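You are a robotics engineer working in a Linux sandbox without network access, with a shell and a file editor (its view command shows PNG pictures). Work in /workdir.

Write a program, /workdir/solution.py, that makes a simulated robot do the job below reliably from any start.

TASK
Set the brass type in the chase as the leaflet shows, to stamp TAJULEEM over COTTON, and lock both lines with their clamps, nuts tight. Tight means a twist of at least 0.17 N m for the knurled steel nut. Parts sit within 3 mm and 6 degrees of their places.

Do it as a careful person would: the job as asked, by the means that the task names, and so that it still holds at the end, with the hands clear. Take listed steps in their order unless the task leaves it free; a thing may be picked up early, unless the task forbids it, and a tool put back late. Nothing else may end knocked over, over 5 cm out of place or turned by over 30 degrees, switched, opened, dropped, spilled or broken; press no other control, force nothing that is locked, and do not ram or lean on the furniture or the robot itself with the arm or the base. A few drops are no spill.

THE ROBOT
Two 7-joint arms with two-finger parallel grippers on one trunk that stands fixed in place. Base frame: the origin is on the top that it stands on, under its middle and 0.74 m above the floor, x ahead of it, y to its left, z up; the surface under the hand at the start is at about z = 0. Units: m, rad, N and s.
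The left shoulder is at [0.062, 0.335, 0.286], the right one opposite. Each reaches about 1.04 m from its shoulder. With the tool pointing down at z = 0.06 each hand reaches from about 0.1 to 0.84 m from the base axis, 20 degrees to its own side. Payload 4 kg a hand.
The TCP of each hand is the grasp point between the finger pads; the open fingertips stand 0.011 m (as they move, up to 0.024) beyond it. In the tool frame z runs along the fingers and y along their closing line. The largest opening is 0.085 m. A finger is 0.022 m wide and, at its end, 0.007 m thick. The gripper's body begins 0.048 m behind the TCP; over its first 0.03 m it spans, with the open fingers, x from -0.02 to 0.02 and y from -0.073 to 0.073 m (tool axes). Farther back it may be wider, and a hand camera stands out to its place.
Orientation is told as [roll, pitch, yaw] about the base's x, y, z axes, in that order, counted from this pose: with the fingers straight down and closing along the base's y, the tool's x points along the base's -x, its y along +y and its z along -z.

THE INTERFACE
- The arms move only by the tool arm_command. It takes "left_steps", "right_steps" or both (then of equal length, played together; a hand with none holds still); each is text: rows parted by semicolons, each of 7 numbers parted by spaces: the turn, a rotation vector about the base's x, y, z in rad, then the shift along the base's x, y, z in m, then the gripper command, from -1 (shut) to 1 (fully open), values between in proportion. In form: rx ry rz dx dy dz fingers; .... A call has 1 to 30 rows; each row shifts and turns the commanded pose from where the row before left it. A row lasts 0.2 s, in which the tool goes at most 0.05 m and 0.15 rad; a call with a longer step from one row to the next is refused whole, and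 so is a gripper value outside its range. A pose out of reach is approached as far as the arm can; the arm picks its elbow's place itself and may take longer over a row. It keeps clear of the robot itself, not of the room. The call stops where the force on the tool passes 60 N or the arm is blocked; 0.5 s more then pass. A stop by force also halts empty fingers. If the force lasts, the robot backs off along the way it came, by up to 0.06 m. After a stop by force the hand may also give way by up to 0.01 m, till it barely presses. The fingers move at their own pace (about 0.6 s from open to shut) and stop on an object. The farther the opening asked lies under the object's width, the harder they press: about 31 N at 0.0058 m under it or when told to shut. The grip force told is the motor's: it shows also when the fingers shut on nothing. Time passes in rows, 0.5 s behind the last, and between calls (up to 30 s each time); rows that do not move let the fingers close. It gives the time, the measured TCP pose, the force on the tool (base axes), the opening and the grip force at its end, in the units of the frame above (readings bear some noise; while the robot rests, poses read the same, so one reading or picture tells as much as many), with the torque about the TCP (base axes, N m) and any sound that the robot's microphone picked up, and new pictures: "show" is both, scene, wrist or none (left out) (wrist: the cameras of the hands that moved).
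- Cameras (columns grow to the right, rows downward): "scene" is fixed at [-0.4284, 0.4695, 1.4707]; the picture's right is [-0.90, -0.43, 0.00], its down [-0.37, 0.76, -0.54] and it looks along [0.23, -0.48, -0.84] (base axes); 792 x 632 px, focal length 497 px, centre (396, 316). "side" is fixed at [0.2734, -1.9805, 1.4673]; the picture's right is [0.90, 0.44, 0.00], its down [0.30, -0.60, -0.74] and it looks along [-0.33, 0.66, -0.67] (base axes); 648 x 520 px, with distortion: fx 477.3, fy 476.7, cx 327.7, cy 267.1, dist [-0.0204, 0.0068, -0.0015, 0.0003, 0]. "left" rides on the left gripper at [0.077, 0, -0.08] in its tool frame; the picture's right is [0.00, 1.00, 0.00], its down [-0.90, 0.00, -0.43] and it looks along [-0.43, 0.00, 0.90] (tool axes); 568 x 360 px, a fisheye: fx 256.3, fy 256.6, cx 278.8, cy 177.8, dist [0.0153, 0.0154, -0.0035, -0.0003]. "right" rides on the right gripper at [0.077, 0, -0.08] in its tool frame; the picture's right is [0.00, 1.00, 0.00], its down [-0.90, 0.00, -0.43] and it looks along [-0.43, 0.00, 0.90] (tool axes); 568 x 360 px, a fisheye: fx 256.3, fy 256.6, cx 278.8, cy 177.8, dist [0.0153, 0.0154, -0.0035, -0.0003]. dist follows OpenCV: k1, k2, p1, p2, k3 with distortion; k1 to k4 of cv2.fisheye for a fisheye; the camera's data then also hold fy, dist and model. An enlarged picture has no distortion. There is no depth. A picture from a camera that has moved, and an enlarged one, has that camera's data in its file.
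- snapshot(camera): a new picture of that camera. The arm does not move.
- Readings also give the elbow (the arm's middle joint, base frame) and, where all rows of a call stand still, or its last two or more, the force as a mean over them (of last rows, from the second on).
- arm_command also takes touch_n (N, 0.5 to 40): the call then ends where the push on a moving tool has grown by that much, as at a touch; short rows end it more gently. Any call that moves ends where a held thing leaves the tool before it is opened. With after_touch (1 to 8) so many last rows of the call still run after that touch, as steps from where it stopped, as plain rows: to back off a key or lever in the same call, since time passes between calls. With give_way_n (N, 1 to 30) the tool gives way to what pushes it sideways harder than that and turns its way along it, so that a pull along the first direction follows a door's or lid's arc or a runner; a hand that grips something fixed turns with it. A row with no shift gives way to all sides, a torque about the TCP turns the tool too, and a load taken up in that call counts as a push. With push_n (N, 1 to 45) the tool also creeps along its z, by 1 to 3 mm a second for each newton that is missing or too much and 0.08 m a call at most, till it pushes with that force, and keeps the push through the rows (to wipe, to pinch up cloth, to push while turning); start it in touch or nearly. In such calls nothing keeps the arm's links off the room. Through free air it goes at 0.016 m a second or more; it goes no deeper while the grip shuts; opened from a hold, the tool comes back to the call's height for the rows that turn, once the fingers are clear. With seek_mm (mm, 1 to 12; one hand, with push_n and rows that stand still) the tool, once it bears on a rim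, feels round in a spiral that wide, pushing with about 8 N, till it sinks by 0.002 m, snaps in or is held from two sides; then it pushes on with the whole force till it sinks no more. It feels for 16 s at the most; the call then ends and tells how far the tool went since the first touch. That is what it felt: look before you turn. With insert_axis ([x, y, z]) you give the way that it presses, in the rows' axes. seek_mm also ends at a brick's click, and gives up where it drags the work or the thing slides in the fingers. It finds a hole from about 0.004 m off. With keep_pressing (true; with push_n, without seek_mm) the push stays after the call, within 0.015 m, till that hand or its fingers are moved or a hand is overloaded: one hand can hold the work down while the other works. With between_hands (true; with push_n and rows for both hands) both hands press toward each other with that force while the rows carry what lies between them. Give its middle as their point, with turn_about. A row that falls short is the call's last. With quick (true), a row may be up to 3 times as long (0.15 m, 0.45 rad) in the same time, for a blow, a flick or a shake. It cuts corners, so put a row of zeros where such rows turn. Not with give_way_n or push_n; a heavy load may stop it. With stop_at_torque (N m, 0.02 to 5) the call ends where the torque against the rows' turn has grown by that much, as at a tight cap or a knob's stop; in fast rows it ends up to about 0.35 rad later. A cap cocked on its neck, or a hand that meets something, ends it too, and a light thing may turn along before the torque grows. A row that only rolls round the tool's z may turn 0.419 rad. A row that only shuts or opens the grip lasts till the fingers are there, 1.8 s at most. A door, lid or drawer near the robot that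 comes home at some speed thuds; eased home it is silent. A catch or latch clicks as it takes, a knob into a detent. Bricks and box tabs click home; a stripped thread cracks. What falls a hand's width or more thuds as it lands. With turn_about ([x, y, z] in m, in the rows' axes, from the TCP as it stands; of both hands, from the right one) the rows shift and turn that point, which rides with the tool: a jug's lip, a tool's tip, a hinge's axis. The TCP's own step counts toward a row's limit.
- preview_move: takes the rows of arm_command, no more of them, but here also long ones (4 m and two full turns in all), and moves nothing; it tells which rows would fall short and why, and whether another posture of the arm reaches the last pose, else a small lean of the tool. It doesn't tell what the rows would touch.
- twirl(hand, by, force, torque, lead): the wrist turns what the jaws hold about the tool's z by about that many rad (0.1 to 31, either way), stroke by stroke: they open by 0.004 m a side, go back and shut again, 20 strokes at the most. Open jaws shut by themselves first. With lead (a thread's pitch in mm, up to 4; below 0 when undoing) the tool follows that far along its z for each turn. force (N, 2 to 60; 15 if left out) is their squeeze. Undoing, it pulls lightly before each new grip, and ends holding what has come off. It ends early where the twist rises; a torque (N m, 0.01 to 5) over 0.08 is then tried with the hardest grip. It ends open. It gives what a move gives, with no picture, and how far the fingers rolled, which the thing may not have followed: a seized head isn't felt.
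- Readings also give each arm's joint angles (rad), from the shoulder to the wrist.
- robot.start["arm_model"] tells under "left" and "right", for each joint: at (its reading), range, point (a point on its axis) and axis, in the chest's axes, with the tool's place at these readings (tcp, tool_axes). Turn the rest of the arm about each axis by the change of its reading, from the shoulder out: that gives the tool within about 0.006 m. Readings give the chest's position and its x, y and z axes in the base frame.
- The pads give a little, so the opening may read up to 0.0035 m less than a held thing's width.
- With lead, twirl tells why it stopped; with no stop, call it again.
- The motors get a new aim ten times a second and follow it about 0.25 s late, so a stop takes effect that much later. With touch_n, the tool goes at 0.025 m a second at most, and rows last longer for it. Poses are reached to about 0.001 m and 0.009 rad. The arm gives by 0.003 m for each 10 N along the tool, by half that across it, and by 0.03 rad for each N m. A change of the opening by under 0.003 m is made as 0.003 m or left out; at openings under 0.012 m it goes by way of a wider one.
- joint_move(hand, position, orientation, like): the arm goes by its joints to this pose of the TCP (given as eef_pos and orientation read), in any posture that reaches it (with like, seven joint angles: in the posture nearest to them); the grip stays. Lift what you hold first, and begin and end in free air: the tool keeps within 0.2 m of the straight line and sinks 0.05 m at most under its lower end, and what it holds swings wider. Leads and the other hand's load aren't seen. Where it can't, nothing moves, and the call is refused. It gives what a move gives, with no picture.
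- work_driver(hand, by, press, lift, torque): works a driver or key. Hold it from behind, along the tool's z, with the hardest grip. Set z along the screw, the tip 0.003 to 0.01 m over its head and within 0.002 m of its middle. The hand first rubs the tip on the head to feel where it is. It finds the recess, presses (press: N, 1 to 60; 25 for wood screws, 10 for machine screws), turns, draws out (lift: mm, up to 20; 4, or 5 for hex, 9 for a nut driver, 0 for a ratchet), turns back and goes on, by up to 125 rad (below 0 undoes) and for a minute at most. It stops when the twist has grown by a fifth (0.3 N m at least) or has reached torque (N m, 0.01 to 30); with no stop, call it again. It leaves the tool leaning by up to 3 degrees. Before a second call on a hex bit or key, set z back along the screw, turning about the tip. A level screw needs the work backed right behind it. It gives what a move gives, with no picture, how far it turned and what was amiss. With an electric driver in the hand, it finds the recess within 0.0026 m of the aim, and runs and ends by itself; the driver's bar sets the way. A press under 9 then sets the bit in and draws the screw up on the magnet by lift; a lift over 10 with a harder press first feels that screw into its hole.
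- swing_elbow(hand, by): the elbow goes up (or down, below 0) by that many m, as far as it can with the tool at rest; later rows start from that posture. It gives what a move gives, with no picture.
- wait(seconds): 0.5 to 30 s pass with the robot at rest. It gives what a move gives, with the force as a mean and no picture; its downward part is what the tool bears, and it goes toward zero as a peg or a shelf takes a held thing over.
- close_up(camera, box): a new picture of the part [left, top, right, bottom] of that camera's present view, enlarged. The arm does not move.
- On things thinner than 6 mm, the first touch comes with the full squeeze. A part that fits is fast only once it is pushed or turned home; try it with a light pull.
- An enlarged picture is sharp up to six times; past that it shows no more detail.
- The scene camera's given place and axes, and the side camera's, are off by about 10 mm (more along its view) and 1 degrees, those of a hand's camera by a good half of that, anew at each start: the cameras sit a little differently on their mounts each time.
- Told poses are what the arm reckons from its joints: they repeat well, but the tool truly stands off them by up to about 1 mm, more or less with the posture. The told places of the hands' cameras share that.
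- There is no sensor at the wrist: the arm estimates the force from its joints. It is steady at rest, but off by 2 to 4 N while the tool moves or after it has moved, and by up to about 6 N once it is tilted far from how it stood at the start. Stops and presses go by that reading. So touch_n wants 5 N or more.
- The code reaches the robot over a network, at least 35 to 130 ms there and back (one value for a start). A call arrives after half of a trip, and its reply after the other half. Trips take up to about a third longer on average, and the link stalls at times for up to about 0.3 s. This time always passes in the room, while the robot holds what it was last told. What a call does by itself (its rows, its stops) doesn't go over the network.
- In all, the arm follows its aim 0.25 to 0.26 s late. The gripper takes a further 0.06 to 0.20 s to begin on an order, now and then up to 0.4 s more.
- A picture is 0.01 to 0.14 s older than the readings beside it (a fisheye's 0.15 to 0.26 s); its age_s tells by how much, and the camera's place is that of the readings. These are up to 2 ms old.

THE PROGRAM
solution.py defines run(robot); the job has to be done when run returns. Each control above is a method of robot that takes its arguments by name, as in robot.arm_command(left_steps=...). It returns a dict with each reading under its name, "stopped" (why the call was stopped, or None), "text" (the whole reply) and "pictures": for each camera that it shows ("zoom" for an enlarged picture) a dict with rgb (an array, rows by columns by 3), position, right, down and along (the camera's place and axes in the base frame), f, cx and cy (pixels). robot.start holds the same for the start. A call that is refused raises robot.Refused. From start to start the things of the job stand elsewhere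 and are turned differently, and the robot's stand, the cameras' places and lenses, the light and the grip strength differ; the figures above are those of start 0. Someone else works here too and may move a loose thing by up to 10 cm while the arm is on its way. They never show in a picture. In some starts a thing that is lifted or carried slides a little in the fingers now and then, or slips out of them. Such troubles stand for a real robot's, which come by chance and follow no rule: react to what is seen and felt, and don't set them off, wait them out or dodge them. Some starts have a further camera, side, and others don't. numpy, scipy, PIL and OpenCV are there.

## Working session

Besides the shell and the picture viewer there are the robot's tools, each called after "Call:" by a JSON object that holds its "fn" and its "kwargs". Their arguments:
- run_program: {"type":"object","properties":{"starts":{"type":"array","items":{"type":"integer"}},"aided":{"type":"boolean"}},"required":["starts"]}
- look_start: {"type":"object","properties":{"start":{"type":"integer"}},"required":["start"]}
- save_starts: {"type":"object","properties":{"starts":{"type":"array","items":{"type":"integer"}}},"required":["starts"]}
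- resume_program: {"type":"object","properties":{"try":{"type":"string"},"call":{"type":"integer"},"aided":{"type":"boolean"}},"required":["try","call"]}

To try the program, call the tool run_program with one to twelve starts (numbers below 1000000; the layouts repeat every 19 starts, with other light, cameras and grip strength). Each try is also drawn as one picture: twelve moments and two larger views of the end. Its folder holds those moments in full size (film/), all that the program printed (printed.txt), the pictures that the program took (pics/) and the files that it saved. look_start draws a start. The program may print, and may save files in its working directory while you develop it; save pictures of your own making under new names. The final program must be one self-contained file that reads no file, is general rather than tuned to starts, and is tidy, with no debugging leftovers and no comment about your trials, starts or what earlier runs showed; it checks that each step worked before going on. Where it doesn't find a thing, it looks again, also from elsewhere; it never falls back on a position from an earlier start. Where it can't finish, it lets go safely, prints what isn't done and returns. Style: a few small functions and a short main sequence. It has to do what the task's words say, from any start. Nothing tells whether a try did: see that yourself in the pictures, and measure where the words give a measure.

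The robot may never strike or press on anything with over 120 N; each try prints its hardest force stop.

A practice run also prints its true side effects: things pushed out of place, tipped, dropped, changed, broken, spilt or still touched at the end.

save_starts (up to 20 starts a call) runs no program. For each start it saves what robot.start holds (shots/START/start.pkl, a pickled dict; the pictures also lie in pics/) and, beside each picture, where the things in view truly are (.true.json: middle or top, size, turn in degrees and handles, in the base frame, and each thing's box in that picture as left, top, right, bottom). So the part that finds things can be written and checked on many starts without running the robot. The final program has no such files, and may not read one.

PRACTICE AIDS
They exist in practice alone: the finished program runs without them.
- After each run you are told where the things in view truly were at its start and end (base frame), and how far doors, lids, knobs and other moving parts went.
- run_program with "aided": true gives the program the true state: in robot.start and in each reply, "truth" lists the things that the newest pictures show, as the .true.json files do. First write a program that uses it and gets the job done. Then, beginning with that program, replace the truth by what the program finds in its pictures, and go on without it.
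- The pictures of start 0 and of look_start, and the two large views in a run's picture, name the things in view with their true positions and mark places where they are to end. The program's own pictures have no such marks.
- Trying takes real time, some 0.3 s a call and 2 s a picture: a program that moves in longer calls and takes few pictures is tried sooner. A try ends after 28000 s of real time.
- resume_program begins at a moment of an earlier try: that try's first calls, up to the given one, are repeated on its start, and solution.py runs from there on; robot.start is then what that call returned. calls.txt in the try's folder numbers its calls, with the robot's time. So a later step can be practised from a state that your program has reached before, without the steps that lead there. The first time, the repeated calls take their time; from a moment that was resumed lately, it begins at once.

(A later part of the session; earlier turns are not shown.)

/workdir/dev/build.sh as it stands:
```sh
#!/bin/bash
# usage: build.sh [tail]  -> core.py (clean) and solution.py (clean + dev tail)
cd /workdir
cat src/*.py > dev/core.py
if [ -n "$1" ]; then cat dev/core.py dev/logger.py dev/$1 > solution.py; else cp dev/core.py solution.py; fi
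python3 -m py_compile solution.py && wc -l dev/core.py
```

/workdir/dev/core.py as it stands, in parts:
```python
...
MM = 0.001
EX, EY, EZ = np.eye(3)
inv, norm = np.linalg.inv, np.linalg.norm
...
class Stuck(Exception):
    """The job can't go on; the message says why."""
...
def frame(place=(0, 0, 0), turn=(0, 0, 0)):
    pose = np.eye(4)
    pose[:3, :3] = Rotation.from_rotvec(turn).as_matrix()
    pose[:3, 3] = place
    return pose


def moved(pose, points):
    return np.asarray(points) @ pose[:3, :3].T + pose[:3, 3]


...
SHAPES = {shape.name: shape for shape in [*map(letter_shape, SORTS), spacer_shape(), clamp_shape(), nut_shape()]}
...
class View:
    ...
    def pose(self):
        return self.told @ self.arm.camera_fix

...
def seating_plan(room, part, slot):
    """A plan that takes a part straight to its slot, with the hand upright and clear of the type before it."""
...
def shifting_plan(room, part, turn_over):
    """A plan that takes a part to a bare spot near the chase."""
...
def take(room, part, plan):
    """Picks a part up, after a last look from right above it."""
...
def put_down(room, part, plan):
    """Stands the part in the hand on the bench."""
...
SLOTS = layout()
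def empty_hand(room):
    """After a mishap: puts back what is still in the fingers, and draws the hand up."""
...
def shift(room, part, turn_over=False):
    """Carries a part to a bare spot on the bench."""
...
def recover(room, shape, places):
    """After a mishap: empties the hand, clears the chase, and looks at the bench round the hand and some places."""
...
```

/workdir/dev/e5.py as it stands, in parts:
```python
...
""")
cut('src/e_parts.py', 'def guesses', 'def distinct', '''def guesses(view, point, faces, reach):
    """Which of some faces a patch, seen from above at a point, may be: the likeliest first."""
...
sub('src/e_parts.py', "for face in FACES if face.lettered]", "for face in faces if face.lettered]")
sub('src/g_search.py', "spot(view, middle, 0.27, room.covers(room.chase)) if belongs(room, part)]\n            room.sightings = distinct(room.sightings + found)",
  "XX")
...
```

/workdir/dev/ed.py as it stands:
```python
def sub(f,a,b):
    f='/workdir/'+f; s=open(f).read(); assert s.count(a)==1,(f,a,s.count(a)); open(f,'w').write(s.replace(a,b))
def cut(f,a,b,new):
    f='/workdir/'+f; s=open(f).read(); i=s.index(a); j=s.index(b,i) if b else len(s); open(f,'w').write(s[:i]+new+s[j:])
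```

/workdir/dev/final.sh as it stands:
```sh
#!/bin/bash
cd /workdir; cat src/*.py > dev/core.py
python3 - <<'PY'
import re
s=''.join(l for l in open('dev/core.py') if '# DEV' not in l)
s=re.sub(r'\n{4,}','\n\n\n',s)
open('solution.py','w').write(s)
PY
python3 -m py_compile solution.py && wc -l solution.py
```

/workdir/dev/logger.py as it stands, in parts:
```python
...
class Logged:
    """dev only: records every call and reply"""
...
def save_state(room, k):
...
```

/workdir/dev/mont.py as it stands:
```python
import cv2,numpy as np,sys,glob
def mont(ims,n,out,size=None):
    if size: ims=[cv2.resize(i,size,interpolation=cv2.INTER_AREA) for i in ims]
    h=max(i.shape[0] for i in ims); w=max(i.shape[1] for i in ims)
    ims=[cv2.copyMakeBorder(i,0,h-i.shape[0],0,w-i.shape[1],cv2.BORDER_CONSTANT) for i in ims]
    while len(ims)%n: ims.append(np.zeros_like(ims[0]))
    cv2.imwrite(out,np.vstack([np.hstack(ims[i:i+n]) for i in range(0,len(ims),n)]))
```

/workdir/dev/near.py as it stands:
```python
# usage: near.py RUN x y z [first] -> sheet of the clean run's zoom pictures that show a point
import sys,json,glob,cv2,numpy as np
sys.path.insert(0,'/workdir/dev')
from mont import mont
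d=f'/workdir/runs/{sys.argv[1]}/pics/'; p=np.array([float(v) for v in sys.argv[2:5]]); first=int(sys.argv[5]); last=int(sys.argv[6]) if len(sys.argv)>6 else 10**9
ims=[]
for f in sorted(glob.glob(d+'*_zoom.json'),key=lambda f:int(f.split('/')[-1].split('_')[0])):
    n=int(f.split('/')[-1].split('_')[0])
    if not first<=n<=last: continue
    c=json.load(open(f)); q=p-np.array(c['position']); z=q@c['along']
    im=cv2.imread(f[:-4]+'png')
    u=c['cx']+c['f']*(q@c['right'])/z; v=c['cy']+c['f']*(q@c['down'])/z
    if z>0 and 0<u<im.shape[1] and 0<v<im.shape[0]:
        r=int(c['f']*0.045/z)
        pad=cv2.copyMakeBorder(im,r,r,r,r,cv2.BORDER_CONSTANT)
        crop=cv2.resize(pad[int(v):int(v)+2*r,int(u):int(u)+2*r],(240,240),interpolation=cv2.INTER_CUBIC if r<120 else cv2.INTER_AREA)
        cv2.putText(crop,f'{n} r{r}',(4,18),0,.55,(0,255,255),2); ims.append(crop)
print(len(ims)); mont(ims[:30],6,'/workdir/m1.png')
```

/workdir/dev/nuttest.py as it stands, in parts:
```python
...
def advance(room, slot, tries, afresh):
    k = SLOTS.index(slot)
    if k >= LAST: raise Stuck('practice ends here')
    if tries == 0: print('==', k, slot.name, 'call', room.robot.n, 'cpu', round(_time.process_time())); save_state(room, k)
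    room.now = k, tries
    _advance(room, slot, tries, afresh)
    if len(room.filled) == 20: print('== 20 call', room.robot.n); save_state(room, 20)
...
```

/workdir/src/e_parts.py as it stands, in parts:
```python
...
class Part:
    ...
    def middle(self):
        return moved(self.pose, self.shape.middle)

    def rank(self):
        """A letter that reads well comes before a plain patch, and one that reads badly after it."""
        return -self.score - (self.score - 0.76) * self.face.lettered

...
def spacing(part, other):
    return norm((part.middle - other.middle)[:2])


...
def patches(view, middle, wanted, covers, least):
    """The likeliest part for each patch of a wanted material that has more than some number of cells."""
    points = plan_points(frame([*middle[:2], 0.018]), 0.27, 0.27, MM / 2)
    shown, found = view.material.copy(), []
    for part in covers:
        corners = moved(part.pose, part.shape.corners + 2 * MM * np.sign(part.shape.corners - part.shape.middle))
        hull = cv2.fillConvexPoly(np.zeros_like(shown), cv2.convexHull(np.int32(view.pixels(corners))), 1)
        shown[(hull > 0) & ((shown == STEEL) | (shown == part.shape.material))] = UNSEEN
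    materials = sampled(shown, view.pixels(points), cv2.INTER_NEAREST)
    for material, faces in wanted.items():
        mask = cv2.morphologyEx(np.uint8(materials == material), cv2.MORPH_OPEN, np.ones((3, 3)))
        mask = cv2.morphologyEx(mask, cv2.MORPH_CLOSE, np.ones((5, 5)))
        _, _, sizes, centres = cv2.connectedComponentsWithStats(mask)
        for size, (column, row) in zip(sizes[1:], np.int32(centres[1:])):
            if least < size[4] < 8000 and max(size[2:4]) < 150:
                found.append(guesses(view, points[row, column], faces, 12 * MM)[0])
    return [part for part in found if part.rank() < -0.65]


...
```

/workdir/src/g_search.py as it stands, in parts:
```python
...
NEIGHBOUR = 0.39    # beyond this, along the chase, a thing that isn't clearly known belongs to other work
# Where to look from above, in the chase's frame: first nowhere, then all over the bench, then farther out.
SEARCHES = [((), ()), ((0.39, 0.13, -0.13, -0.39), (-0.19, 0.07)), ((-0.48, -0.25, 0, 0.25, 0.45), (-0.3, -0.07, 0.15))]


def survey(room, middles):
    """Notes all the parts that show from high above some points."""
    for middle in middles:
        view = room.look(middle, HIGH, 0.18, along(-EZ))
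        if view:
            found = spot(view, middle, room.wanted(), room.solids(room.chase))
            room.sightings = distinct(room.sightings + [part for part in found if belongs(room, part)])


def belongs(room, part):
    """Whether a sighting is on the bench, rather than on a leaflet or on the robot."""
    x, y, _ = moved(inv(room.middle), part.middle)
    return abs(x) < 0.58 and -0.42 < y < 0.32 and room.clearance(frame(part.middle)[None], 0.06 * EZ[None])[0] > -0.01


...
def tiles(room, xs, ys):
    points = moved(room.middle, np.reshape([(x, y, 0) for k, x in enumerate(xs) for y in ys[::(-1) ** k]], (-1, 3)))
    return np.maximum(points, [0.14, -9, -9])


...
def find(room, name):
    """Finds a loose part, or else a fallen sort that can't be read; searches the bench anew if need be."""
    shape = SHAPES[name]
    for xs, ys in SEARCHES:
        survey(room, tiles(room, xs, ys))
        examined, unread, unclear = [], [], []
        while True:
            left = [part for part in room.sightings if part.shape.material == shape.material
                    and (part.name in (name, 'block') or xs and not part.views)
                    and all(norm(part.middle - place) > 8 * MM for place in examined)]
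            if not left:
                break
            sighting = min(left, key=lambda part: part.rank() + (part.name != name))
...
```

```bash
cd /workdir && python3 - <<'PY'
import sys; sys.path.insert(0,'dev')
from ed import sub
sub('src/e_parts.py',"    return [part for part in found if part.rank() < -0.65]","    return found")
sub('src/g_search.py','''# Where to look from above, in the chase's frame: first nowhere, then all over the bench, then farther out.
SEARCHES = [((), ()), ((0.39, 0.13, -0.13, -0.39), (-0.19, 0.07)), ((-0.48, -0.25, 0, 0.25, 0.45), (-0.3, -0.07, 0.15))]


def survey(room, middles):
''','''LIKELY = 0.65    # least score of a sighting that is noted
# Where to look from above, in the chase's frame: first nowhere, then all over the bench, then farther out and less strictly.
SEARCHES = [((), (), LIKELY), ((0.39, 0.13, -0.13, -0.39), (-0.19, 0.07), LIKELY),
            ((-0.48, -0.25, 0, 0.25, 0.45), (-0.3, -0.07, 0.15), 0.5)]


def survey(room, middles, least=LIKELY):
''')
sub('src/g_search.py',"[part for part in found if belongs(room, part)])","[part for part in found if part.rank() < -least and belongs(room, part)])")
sub('src/g_search.py','''    for xs, ys in SEARCHES:
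        survey(room, tiles(room, xs, ys))''','''    for xs, ys, least in SEARCHES:
        survey(room, tiles(room, xs, ys), least)''')
PY
cat > dev/try_touch.py <<'PY'


_Room, _get_ready, _advance = Room, get_ready, advance
def Room(robot):
    return _Room(Logged(robot))
def get_ready(room):
    _get_ready(room)
    save_state(room, 0)
    room.filled = []
    for name, beside in PAIRS:
        for attempt in range(3):
            try:
                other = find(room, beside); room.sightings.append(other)
                part = find(room, name)
                plan = shifting_plan(room, part, False)
                take(room, other, shifting_plan(room, other, False)) if False else None
                oplan = shifting_plan(room, other, False); take(room, other, oplan); put_down(room, other, oplan)
                other = find(room, beside); room.sightings.append(other)
                plan = shifting_plan(room, part, LYING)
                tool = plan.goal @ plan.grip
                way = np.cross(tool[:3, 1], EZ); way /= norm(way)
                way = way * (-1 if way @ tool[:3, 2] > 0 else 1)
                mine = moved(plan.goal, part.shape.corners) - moved(plan.goal, part.shape.middle)
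                theirs = moved(other.pose, other.shape.corners) - other.middle
                d = (-mine @ way).max() + (theirs @ way).max() + 0.5 * MM
                shift_ = (other.middle + d * way - moved(plan.goal, part.shape.middle)) * [1, 1, 0]
                plan = plan._replace(goal=frame(shift_) @ plan.goal)
                take(room, part, plan); put_down(room, part, plan); room.sightings.pop()
                print('PLACED', name, 'by', beside, other.middle.round(3), round(d / MM, 1), 'call', room.robot.n)
                survey(room, [other.middle])
                print([(p.name, p.middle.round(3).tolist(), round(p.score, 2)) for p in room.sightings if spacing(p, other) < 0.05])
                break
            except Exception as e:
                print('setup', repr(e)); empty_hand(room)
        slot = [s for s in SLOTS if s.name == name][0]
        for tries in range(5):
            room.doubt = 0.1 * (tries + 1)
            try:
                part = find(room, name)
                print('FOUND', part.name, part.fallen, part.middle.round(3), part.pose[2, :3].round(2), 'call', room.robot.n, 't', round(room.arms[0].clock))
                if part.name == name and not part.fallen and seating_plan(room, part, slot):
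                    print('READY'); break
                shift(room, part)
            except Trouble as e:
                print('Trouble', e); recover(room, SHAPES[name], [part.middle])
            except Stuck as e:
                print('STUCK', e); break
    raise Stuck('practice ends here')
PAIRS = [('U', 'M')]
LYING = True
PY
dev/build.sh try_touch.py
```

```text
1872 dev/core.py
```

Call:
{"fn": "run_program", "kwargs": {"starts": [302,301,304], "aided": false}}

```text
start 302: the program ran to its end; ended at 680 s after 399 calls; force stops 0; side effects: none; picture: runs/061_start302/film.png
truly, at the start (base frame, m): brass t letter middle [0.233, -0.242, 0.012], turned -144.0 degrees; brass a letter middle [0.156, 0.227, 0.012], turned -27.0 degrees; brass j letter middle [0.557, 0.455, 0.012], turned 19.0 degrees; brass u letter middle [0.465, -0.081, 0.012], turned -101.0 degrees; brass l letter middle [0.463, 0.23, 0.012], turned 75.0 degrees; brass e letter middle [0.15, -0.142, 0.012], turned 177.0 degrees; brass e letter middle [0.107, -0.095, 0.012], turned -14.0 degrees; brass m letter middle [0.439, -0.035, 0.012], turned -93.0 degrees; blue wedge clamp middle [0.216, 0.326, 0.01], turned -53.0 degrees; blank spacer middle [0.193, 0.141, 0.01], turned -74.0 degrees; brass c letter middle [0.143, 0.297, 0.012], turned 69.0 degrees; brass o letter middle [0.21, -0.13, 0.012], turned 64.0 degrees; brass t letter middle [0.299, 0.514, 0.012], turned -62.0 degrees; brass t letter middle [0.226, -0.17, 0.012], turned 44.0 degrees; brass o letter middle [0.265, 0.123, 0.012], turned 101.0 degrees; brass n letter middle [0.167, -0.213, 0.012], turned 161.0 degrees
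truly, at the end (base frame, m): brass t letter middle [0.233, -0.242, 0.012], turned -144.0 degrees; brass a letter middle [0.156, 0.227, 0.012], turned -27.0 degrees; brass j letter middle [0.557, 0.455, 0.012], turned 19.0 degrees; brass u letter middle [0.183, -0.09, 0.012], turned -138.0 degrees; brass l letter middle [0.463, 0.23, 0.012], turned 75.0 degrees; brass e letter middle [0.15, -0.142, 0.012], turned 177.0 degrees; brass e letter middle [0.107, -0.095, 0.012], turned -14.0 degrees; brass m letter middle [0.185, -0.039, 0.012], turned 0.0 degrees; blue wedge clamp middle [0.216, 0.326, 0.01], turned -53.0 degrees; blank spacer middle [0.193, 0.141, 0.01], turned -74.0 degrees; brass c letter middle [0.143, 0.297, 0.012], turned 69.0 degrees; brass o letter middle [0.21, -0.13, 0.012], turned 64.0 degrees; brass t letter middle [0.299, 0.514, 0.012], turned -62.0 degrees; brass t letter middle [0.226, -0.17, 0.012], turned 44.0 degrees; brass o letter middle [0.265, 0.123, 0.012], turned 101.0 degrees; brass n letter middle [0.167, -0.213, 0.012], turned 161.0 degrees
pped 20.8 20.8 [-0.0004 -0.0001 -0.    ]
examined M [0.215 0.001 0.012] 1.0 -> ('M', np.float64(0.89))
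take left 3.03 seen 0.94 [-0.4 -0.2  0.6]
gripped 20.8 20.8 [ 0.0001 -0.0002 -0.0003]
setup Trouble('the fingers are empty')
examined M [ 0.216 -0.     0.012] 0.89 -> ('M', np.float64(0.9))
examined block [ 0.227 -0.13   0.014] 0.72 -> ('O', np.float64(0.85))
examined block [ 0.244 -0.338  0.014] 0.7 -> None
examined block [0.515 0.067 0.014] 0.68 -> None
examined block [ 0.245 -0.392  0.014] 0.66 -> None
examined M [ 0.215 -0.     0.015] 0.95 -> ('M', np.float64(0.86))
examined L [0.462 0.23  0.015] 0.95 -> ('L', np.float64(0.87))
examined C [0.143 0.296 0.015] 0.94 -> ('C', np.float64(0.86))
examined J [0.556 0.456 0.015] 0.94 -> ('J', np.float64(0.9))
examined A [0.156 0.227 0.015] 0.94 -> ('A', np.float64(0.89))
examined T [0.297 0.515 0.015] 0.94 -> ('T', np.float64(0.88))
examined O [ 0.209 -0.13   0.015] 0.94 -> ('O', np.float64(0.84))
examined T [ 0.232 -0.244  0.015] 0.93 -> ('T', np.float64(0.91))
examined O [0.264 0.124 0.015] 0.93 -> ('O', np.float64(0.85))
examined E [ 0.107 -0.094  0.015] 0.93 -> ('E', np.float64(0.88))
examined T [ 0.225 -0.172  0.015] 0.93 -> ('T', np.float64(0.9))
examined N [ 0.167 -0.214  0.015] 0.93 -> ('N', np.float64(0.91))
examined E [ 0.15  -0.141  0.015] 0.93 -> ('E', np.float64(0.86))
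examined block [ 0.441 -0.05   0.014] 0.91 -> ('U', np.float64(0.73))
take left 1.05 seen 0.9 [-0.1 -0.3  0.1]
gripped 20.8 20.8 [-0.0003 -0.0003 -0.0003]
examined M [ 0.215 -0.079  0.012] 1.0 -> ('M', np.float64(0.92))
take right 3.8 seen 0.72 [-0.2  0.3 -0.3]
gripped 23.1 21.8 [ 0.0003 -0.0004 -0.    ]
setup Trouble('the right hand did not get there')
park eases 293 True
examined M [ 0.217 -0.079  0.012] 0.92 -> ('M', np.float64(0.91))
examined block [ 0.211 -0.324  0.014] 0.83 -> None
examined block [ 0.246 -0.338  0.014] 0.72 -> None
examined U [ 0.182 -0.089  0.015] 0.94 -> ('U', np.float64(0.87))
take left 1.01 seen 0.91 [ 0.9 -0.2  0.4]
gripped 20.8 20.8 [-0.     -0.0003 -0.0001]
examined M [ 0.185 -0.039  0.012] 1.0 -> ('M', np.float64(0.92))
take left 2.91 seen 0.94 [-0.   0.6  0.3]
gripped 21.3 20.8 [0.0004 0.0001 0.    ]
setup Trouble('the left hand did not get there')
examined U [ 0.183 -0.09   0.012] 1.0 -> ('U', np.float64(0.89))
FOUND U False [ 0.184 -0.089  0.012] [0. 0. 1.] call 396 t 670
READY
Stopped, as practice ends here. Not done: T, A, J, U, L, E, E, M, spacer, C, O, T, T, O, N, spacer, clamp, clamp, nut, nut

start 301: the program ran to its end; ended at 285 s after 153 calls; force stops 0; side effects: none; picture: runs/061_start301/film.png
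truly, at the start (base frame, m): brass t letter middle [0.121, 0.056, 0.012], turned -7.0 degrees; brass a letter middle [0.266, 0.157, 0.012], turned 107.0 degrees; brass j letter middle [0.246, 0.33, 0.006], turned -63.0 degrees; brass u letter middle [0.276, 0.208, 0.012], turned -34.0 degrees; brass l letter middle [0.426, 0.583, 0.012], turned -106.0 degrees; brass e letter middle [0.421, 0.003, 0.012], turned -9.0 degrees; brass e letter middle [0.471, -0.016, 0.012], turned -20.0 degrees; brass m letter middle [0.439, 0.344, 0.012], turned -41.0 degrees; blue wedge clamp middle [0.231, 0.211, 0.01], turned 88.0 degrees; blank spacer middle [0.459, 0.513, 0.01], turned 138.0 degrees; brass c letter middle [0.226, 0.456, 0.012], turned 155.0 degrees; brass o letter middle [0.445, -0.162, 0.012], turned 120.0 degrees; brass t letter middle [0.474, 0.284, 0.012], turned -116.0 degrees; brass t letter middle [0.129, 0.193, 0.012], turned 148.0 degrees; brass o letter middle [0.224, 0.063, 0.012], turned -77.0 degrees; brass n letter middle [0.176, 0.149, 0.012], turned 167.0 degrees
truly, at the end (base frame, m): brass t letter middle [0.121, 0.056, 0.012], turned -7.0 degrees; brass a letter middle [0.266, 0.157, 0.012], turned 107.0 degrees; brass j letter middle [0.246, 0.33, 0.006], turned -63.0 degrees; brass u letter middle [0.442, 0.14, 0.012], turned -150.0 degrees; brass l letter middle [0.426, 0.583, 0.012], turned -106.0 degrees; brass e letter middle [0.421, 0.003, 0.012], turned -9.0 degrees; brass e letter middle [0.471, -0.016, 0.012], turned -20.0 degrees; brass m letter middle [0.447, -0.058, 0.012], turned -121.0 degrees; blue wedge clamp middle [0.231, 0.211, 0.01], turned 88.0 degrees; blank spacer middle [0.459, 0.513, 0.01], turned 138.0 degrees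; brass c letter middle [0.226, 0.456, 0.012], turned 155.0 degrees; brass o letter middle [0.445, -0.162, 0.012], turned 120.0 degrees; brass t letter middle [0.474, 0.284, 0.012], turned -116.0 degrees; brass t letter middle [0.129, 0.193, 0.012], turned 148.0 degrees; brass o letter middle [0.224, 0.063, 0.012], turned -77.0 degrees; brass n letter middle [0.176, 0.149, 0.012], turned 167.0 degrees
candidate [0.358 0.186] 1.0 1.0 0.22
candidate [0.358 0.192] 0.9 1.0 0.37
leaflet None 0.98 [-0.06  0.15]
left calibration [0.547 0.539] [-1.  -1.1  7. ] [ 0.51  0.32 -0.55]
right calibration [0.613 0.607] [6.9 6.6 2.5] [0.63 0.39 0.52]
examined M [0.438 0.345 0.015] 0.94 -> ('M', np.float64(0.88))
examined U [0.275 0.209 0.015] 0.92 -> ('U', np.float64(0.91))
take left 1.34 seen 0.9 [-0.2 -0.2  0.2]
gripped 20.9 20.8 [-0.0003 -0.0005 -0.0003]
examined M [ 0.445 -0.058  0.012] 1.0 -> ('M', np.float64(0.91))
take left 2.91 seen 0.84 [ 0.5 -0.9 -0.4]
gripped 20.9 20.8 [-0.0002  0.0004 -0.0001]
PLACED U by M [ 0.445 -0.058  0.012] 27.3 call 107
[('M', [0.447, -0.057, 0.015], 0.94), ('E', [0.47, -0.015, 0.015], 0.93), ('block', [0.42, -0.07, 0.014], 0.82)]
examined block [ 0.42  -0.07   0.014] 0.82 -> ('U', np.float64(0.75))
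FOUND U False [ 0.42  -0.072  0.009] [ 1. -0. -0.] call 123 t 229
shift False [0.442 0.14  0.004]
take left 2.66 seen 0.38 [ 1.3  0.8 -0.2]
gripped 20.9 20.8 [ 0.0002 -0.0001 -0.0002]
examined U [0.445 0.142 0.014] 1.0 -> ('U', np.float64(0.88))
FOUND U False [0.442 0.141 0.012] [-0. -0.  1.] call 151 t 278
READY
Stopped, as practice ends here. Not done: T, A, J, U, L, E, E, M, spacer, C, O, T, T, O, N, spacer, clamp, clamp, nut, nut

start 304: the program ran to its end; ended at 294 s after 165 calls; force stops 0; side effects: none; picture: runs/061_start304/film.png
truly, at the start (base frame, m): brass t letter middle [0.486, -0.287, 0.012], turned 31.0 degrees; brass a letter middle [0.216, -0.11, 0.012], turned 3.0 degrees; brass j letter middle [0.438, 0.14, 0.012], turned -19.0 degrees; brass u letter middle [0.09, -0.182, 0.012], turned 1.0 degrees; brass l letter middle [0.258, 0.139, 0.012], turned -167.0 degrees; brass e letter middle [0.229, -0.245, 0.012], turned 138.0 degrees; brass e letter middle [0.361, -0.28, 0.012], turned 5.0 degrees; brass m letter middle [0.124, 0.091, 0.012], turned -178.0 degrees; blue wedge clamp middle [0.432, 0.259, 0.01], turned 167.0 degrees; blank spacer middle [0.124, 0.174, 0.01], turned 108.0 degrees; brass c letter middle [0.386, 0.39, 0.022], turned 68.0 degrees; brass o letter middle [0.513, -0.132, 0.012], turned -97.0 degrees; brass t letter middle [0.321, 0.251, 0.02], turned -97.0 degrees; brass t letter middle [0.164, -0.266, 0.012], turned 108.0 degrees; brass o letter middle [0.19, 0.126, 0.012], turned 13.0 degrees; brass n letter middle [0.483, -0.089, 0.012], turned -134.0 degrees
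truly, at the end (base frame, m): brass t letter middle [0.486, -0.287, 0.012], turned 31.0 degrees; brass a letter middle [0.216, -0.11, 0.012], turned 3.0 degrees; brass j letter middle [0.438, 0.14, 0.012], turned -19.0 degrees; brass u letter middle [0.441, -0.042, 0.012], turned -150.0 degrees; brass l letter middle [0.258, 0.139, 0.012], turned -167.0 degrees; brass e letter middle [0.229, -0.245, 0.012], turned 138.0 degrees; brass e letter middle [0.361, -0.28, 0.012], turned 5.0 degrees; brass m letter middle [0.264, 0.001, 0.012], turned 180.0 degrees; blue wedge clamp middle [0.432, 0.259, 0.01], turned 167.0 degrees; blank spacer middle [0.124, 0.174, 0.01], turned 108.0 degrees; brass c letter middle [0.386, 0.39, 0.022], turned 68.0 degrees; brass o letter middle [0.513, -0.132, 0.012], turned -97.0 degrees; brass t letter middle [0.321, 0.251, 0.02], turned -97.0 degrees; brass t letter middle [0.164, -0.266, 0.012], turned 108.0 degrees; brass o letter middle [0.19, 0.126, 0.012], turned 13.0 degrees; brass n letter middle [0.483, -0.089, 0.012], turned -134.0 degrees
candidate [0.354 0.088] 1.0 0.83 0.31
candidate [0.352 0.08 ] 1.0 0.92 0.3
leaflet None 0.98 [-0.115  0.136]
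left calibration [0.554 0.546] [4.7 0.  4.2] [ 0.32  0.14 -0.1 ]
right calibration [0.628 0.616] [-0.9  3.1 -7.1] [ 0.4   0.04 -0.32]
examined M [0.124 0.092 0.015] 0.94 -> ('M', np.float64(0.86))
examined U [ 0.091 -0.185  0.015] 0.94 -> ('U', np.float64(0.91))
take left 1.46 seen 0.88 [ 0.5 -0.3  0.4]
gripped 19.6 19.3 [-0.0002  0.0005 -0.0004]
examined M [0.264 0.001 0.012] 1.0 -> ('M', np.float64(0.89))
take left 2.75 seen 0.89 [ 0.7 -0.   0.3]
gripped 20.7 20.8 [-0.     -0.0001 -0.0001]
PLACED U by M [ 0.264 -0.     0.012] 27.5 call 108
[('M', [0.264, 0.0, 0.015], 0.94), ('block', [0.249, -0.026, 0.01], 0.78)]
examined block [ 0.232 -0.107  0.014] 0.86 -> ('A', np.float64(0.86))
examined block [0.522 0.063 0.014] 0.81 -> None
examined block [ 0.249 -0.026  0.01 ] 0.78 -> ('U', np.float64(0.78))
FOUND U False [ 0.249 -0.026  0.009] [1. 0. 0.] call 139 t 256
shift False [ 0.441 -0.041  0.004]
take left 2.48 seen 0.87 [-0.5 -0.4  0.8]
gripped 20.7 20.8 [ 0.0001  0.0003 -0.0003]
examined U [ 0.444 -0.04   0.014] 1.0 -> ('U', np.float64(0.86))
FOUND U False [ 0.44  -0.042  0.012] [0. 0. 1.] call 163 t 288
READY
Stopped, as practice ends here. Not done: T, A, J, U, L, E, E, M, spacer, C, O, T, T, O, N, spacer, clamp, clamp, nut, nut
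```

```bash
cd /workdir && dev/final.sh && grep -n "DEV\|robot.note" solution.py | head; awk 'length>130' solution.py | head; cp solution.py dev/final_v4.py; cat dev/ends.py; python3 dev/ends.py 058_start299 058_start300 058_start301 058_start303 058_start304; python3 -m pyflakes solution.py 2>&1 | head
```

```text
1843 solution.py
# last close pictures of the chase, for some runs
import sys,glob,json; sys.path.insert(0,'/workdir/dev')
import cv2,numpy as np
from mont import mont
ims=[]
for run in sys.argv[1:]:
    fs=sorted(glob.glob(f'/workdir/runs/{run}/pics/*.png'),key=lambda f:int(f.split('/')[-1].split('_')[0]))
    big=[f for f in fs[-12:] if 'zoom' in f]
    f=big[-2]; im=cv2.resize(cv2.imread(f),(480,400),interpolation=cv2.INTER_AREA); cv2.putText(im,run,(4,18),0,.6,(0,255,255),2); ims.append(im)
mont(ims,2 if len(ims)<=4 else 3,'/workdir/m1.png')
python3.13: No module named pyflakes
```

View /workdir/m1.png

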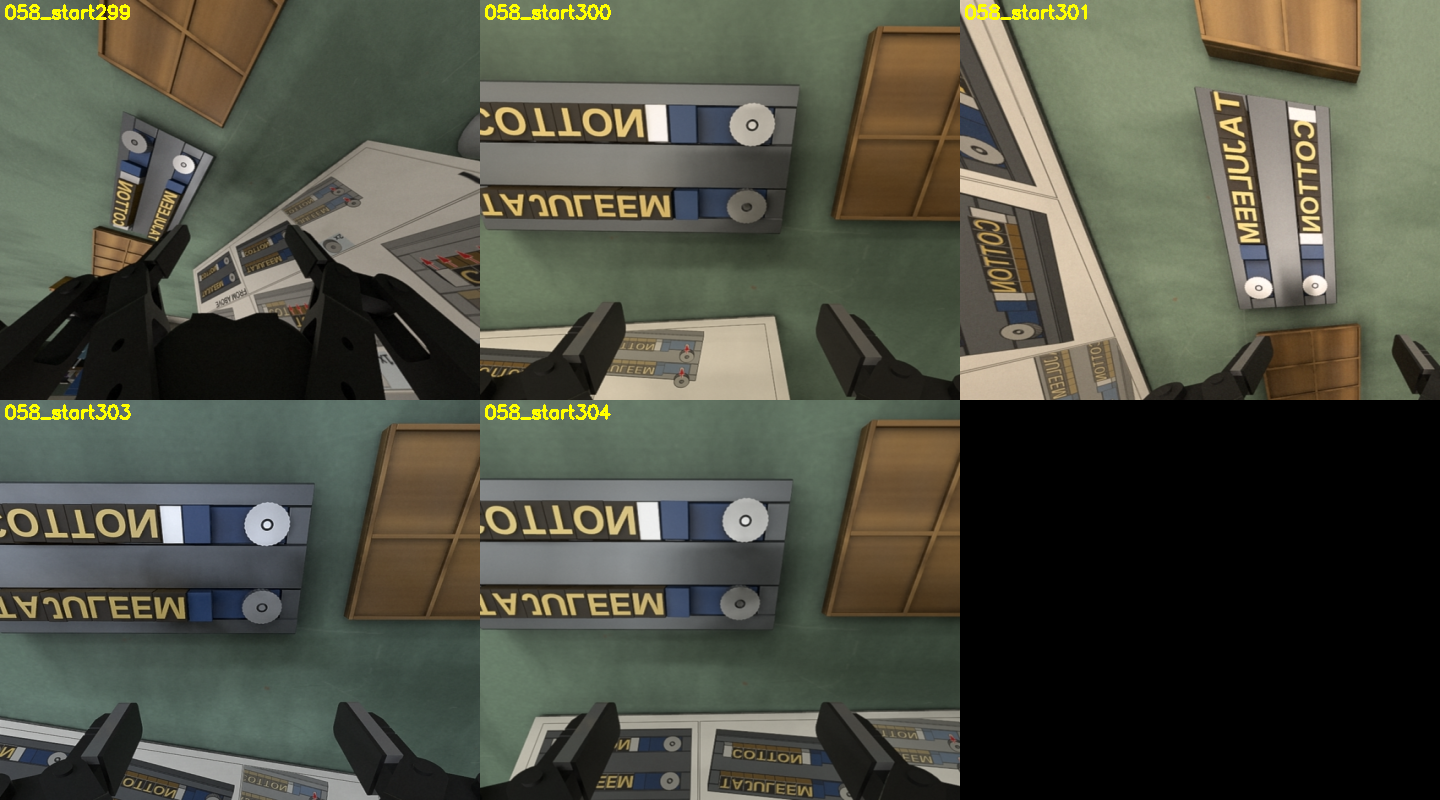

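Call:
{"fn": "run_program", "kwargs": {"starts": [305,306,307,308,309,310], "aided": false}}

```text
start 305: the program ran to its end; ended at 1661 s after 1219 calls; force stops 0; side effects: none; picture: runs/062_start305/film.png
truly, at the start (base frame, m): brass t letter middle [0.263, -0.104, 0.012], turned -68.0 degrees; brass a letter middle [0.733, -0.13, 0.012], turned -79.0 degrees; brass j letter middle [0.192, 0.074, 0.012], turned 24.0 degrees; brass u letter middle [0.643, -0.029, 0.02], turned -76.0 degrees; brass l letter middle [0.388, -0.139, 0.012], turned 62.0 degrees; brass e letter middle [0.515, -0.116, 0.012], turned 152.0 degrees; brass e letter middle [0.535, -0.272, 0.012], turned 68.0 degrees; brass m letter middle [0.095, -0.101, 0.012], turned -169.0 degrees; blue wedge clamp middle [0.173, 0.181, 0.01], turned 109.0 degrees; blank spacer middle [0.275, -0.205, 0.01], turned 127.0 degrees; brass c letter middle [0.046, -0.137, 0.012], turned 147.0 degrees; brass o letter middle [0.438, -0.115, 0.012], turned 144.0 degrees; brass t letter middle [0.161, -0.097, 0.011], turned 6.0 degrees; brass t letter middle [0.249, 0.081, 0.012], turned -10.0 degrees; brass o letter middle [0.131, -0.189, 0.012], turned -163.0 degrees; brass n letter middle [0.669, 0.074, 0.012], turned 91.0 degrees
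truly, at the end (base frame, m): brass t letter middle [0.406, -0.021, 0.02], turned 0.0 degrees; brass a letter middle [0.434, 0.031, 0.02], turned 0.0 degrees; brass j letter middle [0.42, 0.031, 0.02], turned 0.0 degrees; brass u letter middle [0.407, 0.031, 0.02], turned 0.0 degrees; brass l letter middle [0.393, 0.031, 0.02], turned 0.0 degrees; brass e letter middle [0.367, 0.031, 0.02], turned 0.0 degrees; brass e letter middle [0.38, 0.031, 0.02], turned 0.0 degrees; brass m letter middle [0.351, 0.031, 0.02], turned 0.0 degrees; blue wedge clamp middle [0.313, -0.021, 0.018], turned 0.0 degrees; blank spacer middle [0.451, -0.021, 0.018], turned 180.0 degrees; brass c letter middle [0.438, -0.021, 0.02], turned 0.0 degrees; brass o letter middle [0.377, -0.021, 0.02], turned 180.0 degrees; brass t letter middle [0.392, -0.021, 0.02], turned 0.0 degrees; brass t letter middle [0.45, 0.031, 0.02], turned 0.0 degrees; brass o letter middle [0.422, -0.021, 0.02], turned 0.0 degrees; brass n letter middle [0.36, -0.021, 0.02], turned 180.0 degrees
Both lines are locked.

start 306: the program ran to its end; ended at 1539 s after 1129 calls; force stops 0; side effects: none; picture: runs/062_start306/film.png
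truly, at the start (base frame, m): brass t letter middle [0.207, -0.195, 0.012], turned -105.0 degrees; brass a letter middle [0.234, -0.091, 0.012], turned -72.0 degrees; brass j letter middle [0.266, 0.024, 0.012], turned -152.0 degrees; brass u letter middle [0.442, -0.275, 0.012], turned 156.0 degrees; brass l letter middle [0.173, 0.164, 0.012], turned 35.0 degrees; brass e letter middle [0.454, 0.011, 0.012], turned 76.0 degrees; brass e letter middle [0.196, 0.046, 0.012], turned 165.0 degrees; brass m letter middle [0.254, 0.218, 0.012], turned 4.0 degrees; blue wedge clamp middle [0.13, 0.244, 0.01], turned -16.0 degrees; blank spacer middle [0.44, 0.185, 0.01], turned -45.0 degrees; brass c letter middle [0.402, 0.503, 0.012], turned -153.0 degrees; brass o letter middle [0.316, -0.195, 0.02], turned 49.0 degrees; brass t letter middle [0.365, 0.385, 0.02], turned 34.0 degrees; brass t letter middle [0.341, -0.145, 0.022], turned 95.0 degrees; brass o letter middle [0.209, 0.004, 0.012], turned 148.0 degrees; brass n letter middle [0.444, -0.044, 0.012], turned 72.0 degrees
truly, at the end (base frame, m): brass t letter middle [0.329, 0.044, 0.02], turned -90.0 degrees; brass a letter middle [0.381, 0.016, 0.02], turned -90.0 degrees; brass j letter middle [0.381, 0.03, 0.02], turned -90.0 degrees; brass u letter middle [0.381, 0.043, 0.02], turned -90.0 degrees; brass l letter middle [0.381, 0.057, 0.02], turned -90.0 degrees; brass e letter middle [0.381, 0.083, 0.02], turned -90.0 degrees; brass e letter middle [0.381, 0.07, 0.02], turned -90.0 degrees; brass m letter middle [0.381, 0.1, 0.02], turned -90.0 degrees; blue wedge clamp middle [0.329, 0.139, 0.018], turned -90.0 degrees; blank spacer middle [0.329, -0.001, 0.018], turned -90.0 degrees; brass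 c letter middle [0.329, 0.012, 0.02], turned -90.0 degrees; brass o letter middle [0.329, 0.074, 0.02], turned 90.0 degrees; brass t letter middle [0.381, 0.001, 0.02], turned -90.0 degrees; brass t letter middle [0.329, 0.058, 0.02], turned -90.0 degrees; brass o letter middle [0.329, 0.028, 0.02], turned 90.0 degrees; brass n letter middle [0.329, 0.09, 0.02], turned 90.0 degrees
Both lines are locked.

start 307: the program ran to its end; ended at 2457 s after 1556 calls; force stops 0; side effects: none; picture: runs/062_start307/film.png
truly, at the start (base frame, m): brass t letter middle [0.257, -0.143, 0.012], turned -104.0 degrees; brass a letter middle [0.313, -0.288, 0.02], turned -105.0 degrees; brass j letter middle [0.447, 0.068, 0.012], turned -71.0 degrees; brass u letter middle [0.44, -0.148, 0.012], turned -36.0 degrees; brass l letter middle [0.234, 0.05, 0.012], turned -148.0 degrees; brass e letter middle [0.161, -0.314, 0.012], turned 116.0 degrees; brass e letter middle [0.411, -0.327, 0.007], turned -34.0 degrees; brass m letter middle [0.476, -0.002, 0.012], turned -180.0 degrees; blue wedge clamp middle [0.197, -0.238, 0.01], turned -21.0 degrees; blank spacer middle [0.252, 0.003, 0.01], turned 16.0 degrees; brass c letter middle [0.24, -0.091, 0.012], turned -171.0 degrees; brass o letter middle [0.093, -0.432, 0.012], turned 117.0 degrees; brass t letter middle [0.255, 0.145, 0.007], turned -32.0 degrees; brass t letter middle [0.306, -0.498, 0.012], turned 33.0 degrees; brass o letter middle [0.438, 0.164, 0.012], turned 128.0 degrees; brass n letter middle [0.422, -0.542, 0.012], turned -64.0 degrees
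truly, at the end (base frame, m): brass t letter middle [0.381, -0.2, 0.02], turned -90.0 degrees; brass a letter middle [0.382, -0.185, 0.02], turned -90.0 degrees; brass j letter middle [0.382, -0.171, 0.02], turned -90.0 degrees; brass u letter middle [0.382, -0.157, 0.02], turned -90.0 degrees; brass l letter middle [0.382, -0.143, 0.02], turned -90.0 degrees; brass e letter middle [0.382, -0.13, 0.02], turned -90.0 degrees; brass e letter middle [0.382, -0.117, 0.02], turned -90.0 degrees; brass m letter middle [0.382, -0.101, 0.02], turned -90.0 degrees; blue wedge clamp middle [0.33, -0.062, 0.018], turned -91.0 degrees; blank spacer middle [0.33, -0.201, 0.018], turned -90.0 degrees; brass c letter middle [0.33, -0.188, 0.02], turned -90.0 degrees; brass o letter middle [0.33, -0.127, 0.02], turned -90.0 degrees; brass t letter middle [0.33, -0.142, 0.02], turned -90.0 degrees; brass t letter middle [0.329, -0.156, 0.02], turned -90.0 degrees; brass o letter middle [0.33, -0.172, 0.02], turned 90.0 degrees; brass n letter middle [0.33, -0.11, 0.02], turned -90.0 degrees
Trying again: the fingers are empty
Trying again: the fingers are empty
Trying again: the block is out of reach
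Trying again: the fingers are empty
Trying again: the fingers are empty
Trying again: the fingers are empty
Both lines are locked.

start 308: the program ran to its end; ended at 1701 s after 1167 calls; force stops 0; side effects: none; picture: runs/062_start308/film.png
truly, at the start (base frame, m): brass t letter middle [0.253, -0.091, 0.007], turned 108.0 degrees; brass a letter middle [0.161, 0.062, 0.012], turned -15.0 degrees; brass j letter middle [0.301, 0.357, 0.02], turned -168.0 degrees; brass u letter middle [0.218, 0.071, 0.012], turned -31.0 degrees; brass l letter middle [0.228, 0.134, 0.012], turned -167.0 degrees; brass e letter middle [0.174, -0.187, 0.012], turned 102.0 degrees; brass e letter middle [0.214, -0.231, 0.012], turned -18.0 degrees; brass m letter middle [0.206, 0.382, 0.012], turned -144.0 degrees; blue wedge clamp middle [0.45, 0.173, 0.01], turned 145.0 degrees; blank spacer middle [0.345, 0.297, 0.018], turned -1.0 degrees; brass c letter middle [0.426, 0.299, 0.011], turned -82.0 degrees; brass o letter middle [0.378, -0.304, 0.012], turned -36.0 degrees; brass t letter middle [0.463, 0.242, 0.012], turned -77.0 degrees; brass t letter middle [0.439, -0.04, 0.012], turned 23.0 degrees; brass o letter middle [0.447, 0.106, 0.012], turned -71.0 degrees; brass n letter middle [0.203, 0.024, 0.012], turned -66.0 degrees
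truly, at the end (base frame, m): brass t letter middle [0.329, 0.058, 0.02], turned -90.0 degrees; brass a letter middle [0.381, 0.016, 0.02], turned -90.0 degrees; brass j letter middle [0.381, 0.03, 0.02], turned -90.0 degrees; brass u letter middle [0.381, 0.044, 0.02], turned -90.0 degrees; brass l letter middle [0.381, 0.058, 0.02], turned -90.0 degrees; brass e letter middle [0.381, 0.07, 0.02], turned -90.0 degrees; brass e letter middle [0.381, 0.084, 0.02], turned -90.0 degrees; brass m letter middle [0.381, 0.1, 0.02], turned -90.0 degrees; blue wedge clamp middle [0.381, 0.138, 0.018], turned -90.0 degrees; blank spacer middle [0.329, 0.104, 0.018], turned 90.0 degrees; brass c letter middle [0.329, 0.013, 0.02], turned -90.0 degrees; brass o letter middle [0.329, 0.029, 0.02], turned -90.0 degrees; brass t letter middle [0.329, 0.044, 0.02], turned -90.0 degrees; brass t letter middle [0.381, 0.001, 0.02], turned -90.0 degrees; brass o letter middle [0.329, 0.074, 0.02], turned 90.0 degrees; brass n letter middle [0.329, 0.09, 0.02], turned 90.0 degrees
Both lines are locked.

start 309: the program ran to its end; ended at 3292 s after 2120 calls; force stops 0; side effects: none; picture: runs/062_start309/film.png
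truly, at the start (base frame, m): brass t letter middle [0.44, -0.092, 0.012], turned 98.0 degrees; brass a letter middle [0.438, 0.052, 0.012], turned -56.0 degrees; brass j letter middle [0.22, 0.266, 0.012], turned -105.0 degrees; brass u letter middle [0.264, 0.104, 0.012], turned 9.0 degrees; brass l letter middle [0.439, 0.287, 0.012], turned 40.0 degrees; brass e letter middle [0.238, -0.292, 0.012], turned 165.0 degrees; brass e letter middle [0.244, -0.109, 0.012], turned 24.0 degrees; brass m letter middle [0.306, 0.289, 0.02], turned 176.0 degrees; blue wedge clamp middle [0.446, 0.206, 0.01], turned 72.0 degrees; blank spacer middle [0.265, 0.022, 0.01], turned -72.0 degrees; brass c letter middle [0.254, 0.144, 0.012], turned -128.0 degrees; brass o letter middle [0.184, -0.092, 0.012], turned 23.0 degrees; brass t letter middle [0.152, 0.268, 0.012], turned 63.0 degrees; brass t letter middle [0.13, 0.018, 0.012], turned 68.0 degrees; brass o letter middle [0.226, 0.191, 0.012], turned 29.0 degrees; brass n letter middle [0.197, 0.125, 0.012], turned -92.0 degrees
truly, at the end (base frame, m): brass t letter middle [0.329, 0.044, 0.02], turned -90.0 degrees; brass a letter middle [0.381, 0.016, 0.02], turned -90.0 degrees; brass j letter middle [0.381, 0.03, 0.02], turned -90.0 degrees; brass u letter middle [0.381, 0.043, 0.02], turned -90.0 degrees; brass l letter middle [0.381, 0.057, 0.02], turned -90.0 degrees; brass e letter middle [0.381, 0.07, 0.02], turned -90.0 degrees; brass e letter middle [0.381, 0.083, 0.02], turned -90.0 degrees; brass m letter middle [0.381, 0.099, 0.02], turned -90.0 degrees; blue wedge clamp middle [0.382, 0.138, 0.018], turned -90.0 degrees; blank spacer middle [0.329, -0.001, 0.018], turned 90.0 degrees; brass c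 letter middle [0.329, 0.012, 0.02], turned -90.0 degrees; brass o letter middle [0.329, 0.073, 0.02], turned 90.0 degrees; brass t letter middle [0.329, 0.058, 0.02], turned -90.0 degrees; brass t letter middle [0.381, 0.0, 0.02], turned -90.0 degrees; brass o letter middle [0.329, 0.028, 0.02], turned 90.0 degrees; brass n letter middle [0.329, 0.09, 0.02], turned -90.0 degrees
Trying again: the fingers are empty
Trying again: there is no way to take hold of the J
Trying again: the fingers did not get down round the J
Trying again: the fingers did not get down round the J
Trying again: the fingers did not get down round the J
Trying again: the fingers did not get down round the J
Trying again: the fingers did not get down round the J
Trying again: the fingers did not get down round the J
Trying again: the fingers did not get down round the J
Trying again: the fingers did not get down round the J
Trying again: the fingers did not get down round the J
Trying again: the fingers did not get down round the J
Trying again: the fingers did not get down round the J
Trying again: the fingers did not get down round the J
Trying again: the fingers did not get down round the J
Trying again: the fingers did not get down round the J
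Trying again: the fingers did not get down round the J
Trying again: the fingers did not get down round the J
Trying again: the fingers did not get down round the J
Trying again: the fingers did not get down round the J
Trying again: the fingers are empty
Trying again: the fingers are empty
Both lines are locked.

start 310: the program ran to its end; ended at 1737 s after 1205 calls; force stops 0; side effects: none; picture: runs/062_start310/film.png
truly, at the start (base frame, m): brass t letter middle [0.132, -0.118, 0.012], turned -3.0 degrees; brass a letter middle [0.16, 0.074, 0.012], turned -30.0 degrees; brass j letter middle [0.268, 0.172, 0.012], turned -131.0 degrees; brass u letter middle [0.237, 0.11, 0.012], turned -28.0 degrees; brass l letter middle [0.216, 0.229, 0.012], turned 139.0 degrees; brass e letter middle [0.459, 0.031, 0.012], turned -132.0 degrees; brass e letter middle [0.174, -0.072, 0.012], turned -77.0 degrees; brass m letter middle [0.215, 0.381, 0.012], turned -5.0 degrees; blue wedge clamp middle [0.159, 0.313, 0.01], turned -116.0 degrees; blank spacer middle [0.442, 0.432, 0.01], turned -54.0 degrees; brass c letter middle [0.465, 0.36, 0.012], turned -48.0 degrees; brass o letter middle [0.341, -0.086, 0.022], turned 118.0 degrees; brass t letter middle [0.283, 0.499, 0.012], turned 108.0 degrees; brass t letter middle [0.224, -0.208, 0.012], turned 69.0 degrees; brass o letter middle [0.247, 0.408, 0.009], turned 171.0 degrees; brass n letter middle [0.459, -0.331, 0.012], turned 36.0 degrees
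truly, at the end (base frame, m): brass t letter middle [0.329, 0.044, 0.02], turned -90.0 degrees; brass a letter middle [0.381, 0.016, 0.02], turned -90.0 degrees; brass j letter middle [0.381, 0.03, 0.02], turned -90.0 degrees; brass u letter middle [0.381, 0.043, 0.02], turned -90.0 degrees; brass l letter middle [0.381, 0.057, 0.02], turned -90.0 degrees; brass e letter middle [0.381, 0.07, 0.02], turned -90.0 degrees; brass e letter middle [0.381, 0.083, 0.02], turned -90.0 degrees; brass m letter middle [0.381, 0.099, 0.02], turned -90.0 degrees; blue wedge clamp middle [0.329, 0.138, 0.018], turned -90.0 degrees; blank spacer middle [0.329, 0.104, 0.018], turned -90.0 degrees; brass c letter middle [0.329, 0.012, 0.02], turned -90.0 degrees; brass o letter middle [0.329, 0.028, 0.02], turned 90.0 degrees; brass t letter middle [0.381, 0.001, 0.02], turned -90.0 degrees; brass t letter middle [0.329, 0.058, 0.02], turned -90.0 degrees; brass o letter middle [0.329, 0.074, 0.02], turned 90.0 degrees; brass n letter middle [0.329, 0.09, 0.02], turned 90.0 degrees
Both lines are locked.
```

```bash
cd /workdir; python3 - <<'PY'
import glob,cv2,sys,json
sys.path.insert(0,'dev')
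from mont import mont
fs=sorted(glob.glob('runs/062_start309/pics/*_zoom.png'),key=lambda f:int(f.split('/')[-1].split('_')[0]))
num=lambda f:int(f.split('/')[-1].split('_')[0])
sel=[f for f in fs if 130<num(f)<420]
print(len(sel))
ims=[]
for f in sel[::3][:48]:
    im=cv2.resize(cv2.imread(f),(180,180),interpolation=cv2.INTER_AREA); cv2.putText(im,str(num(f)),(4,18),0,.55,(0,255,255),2); ims.append(im)
mont(ims,8,'m1.png')
PY
```

```text
90
```

View /workdir/m1.png

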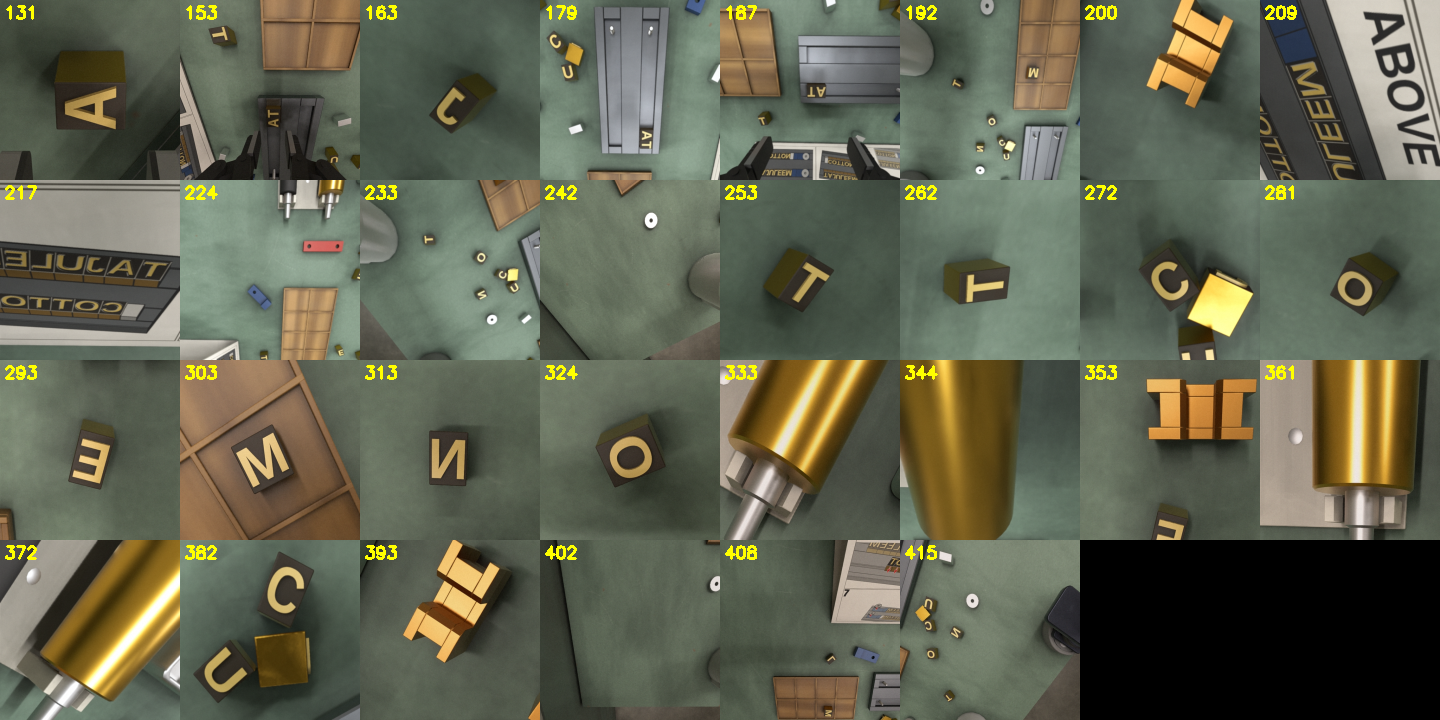

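```bash
cd /workdir && sed -e 's/ims\[:30\],6/ims[:48],8/; s/(240,240)/(180,180)/; s/if z>0 and 0<u/if z>0 and c["f"]*0.045\/z>150 and 0<u/' dev/near.py > dev/near2.py && python3 dev/near2.py 062_start309 0.262 0.122 0.012 170 1200
```

```text
78
```

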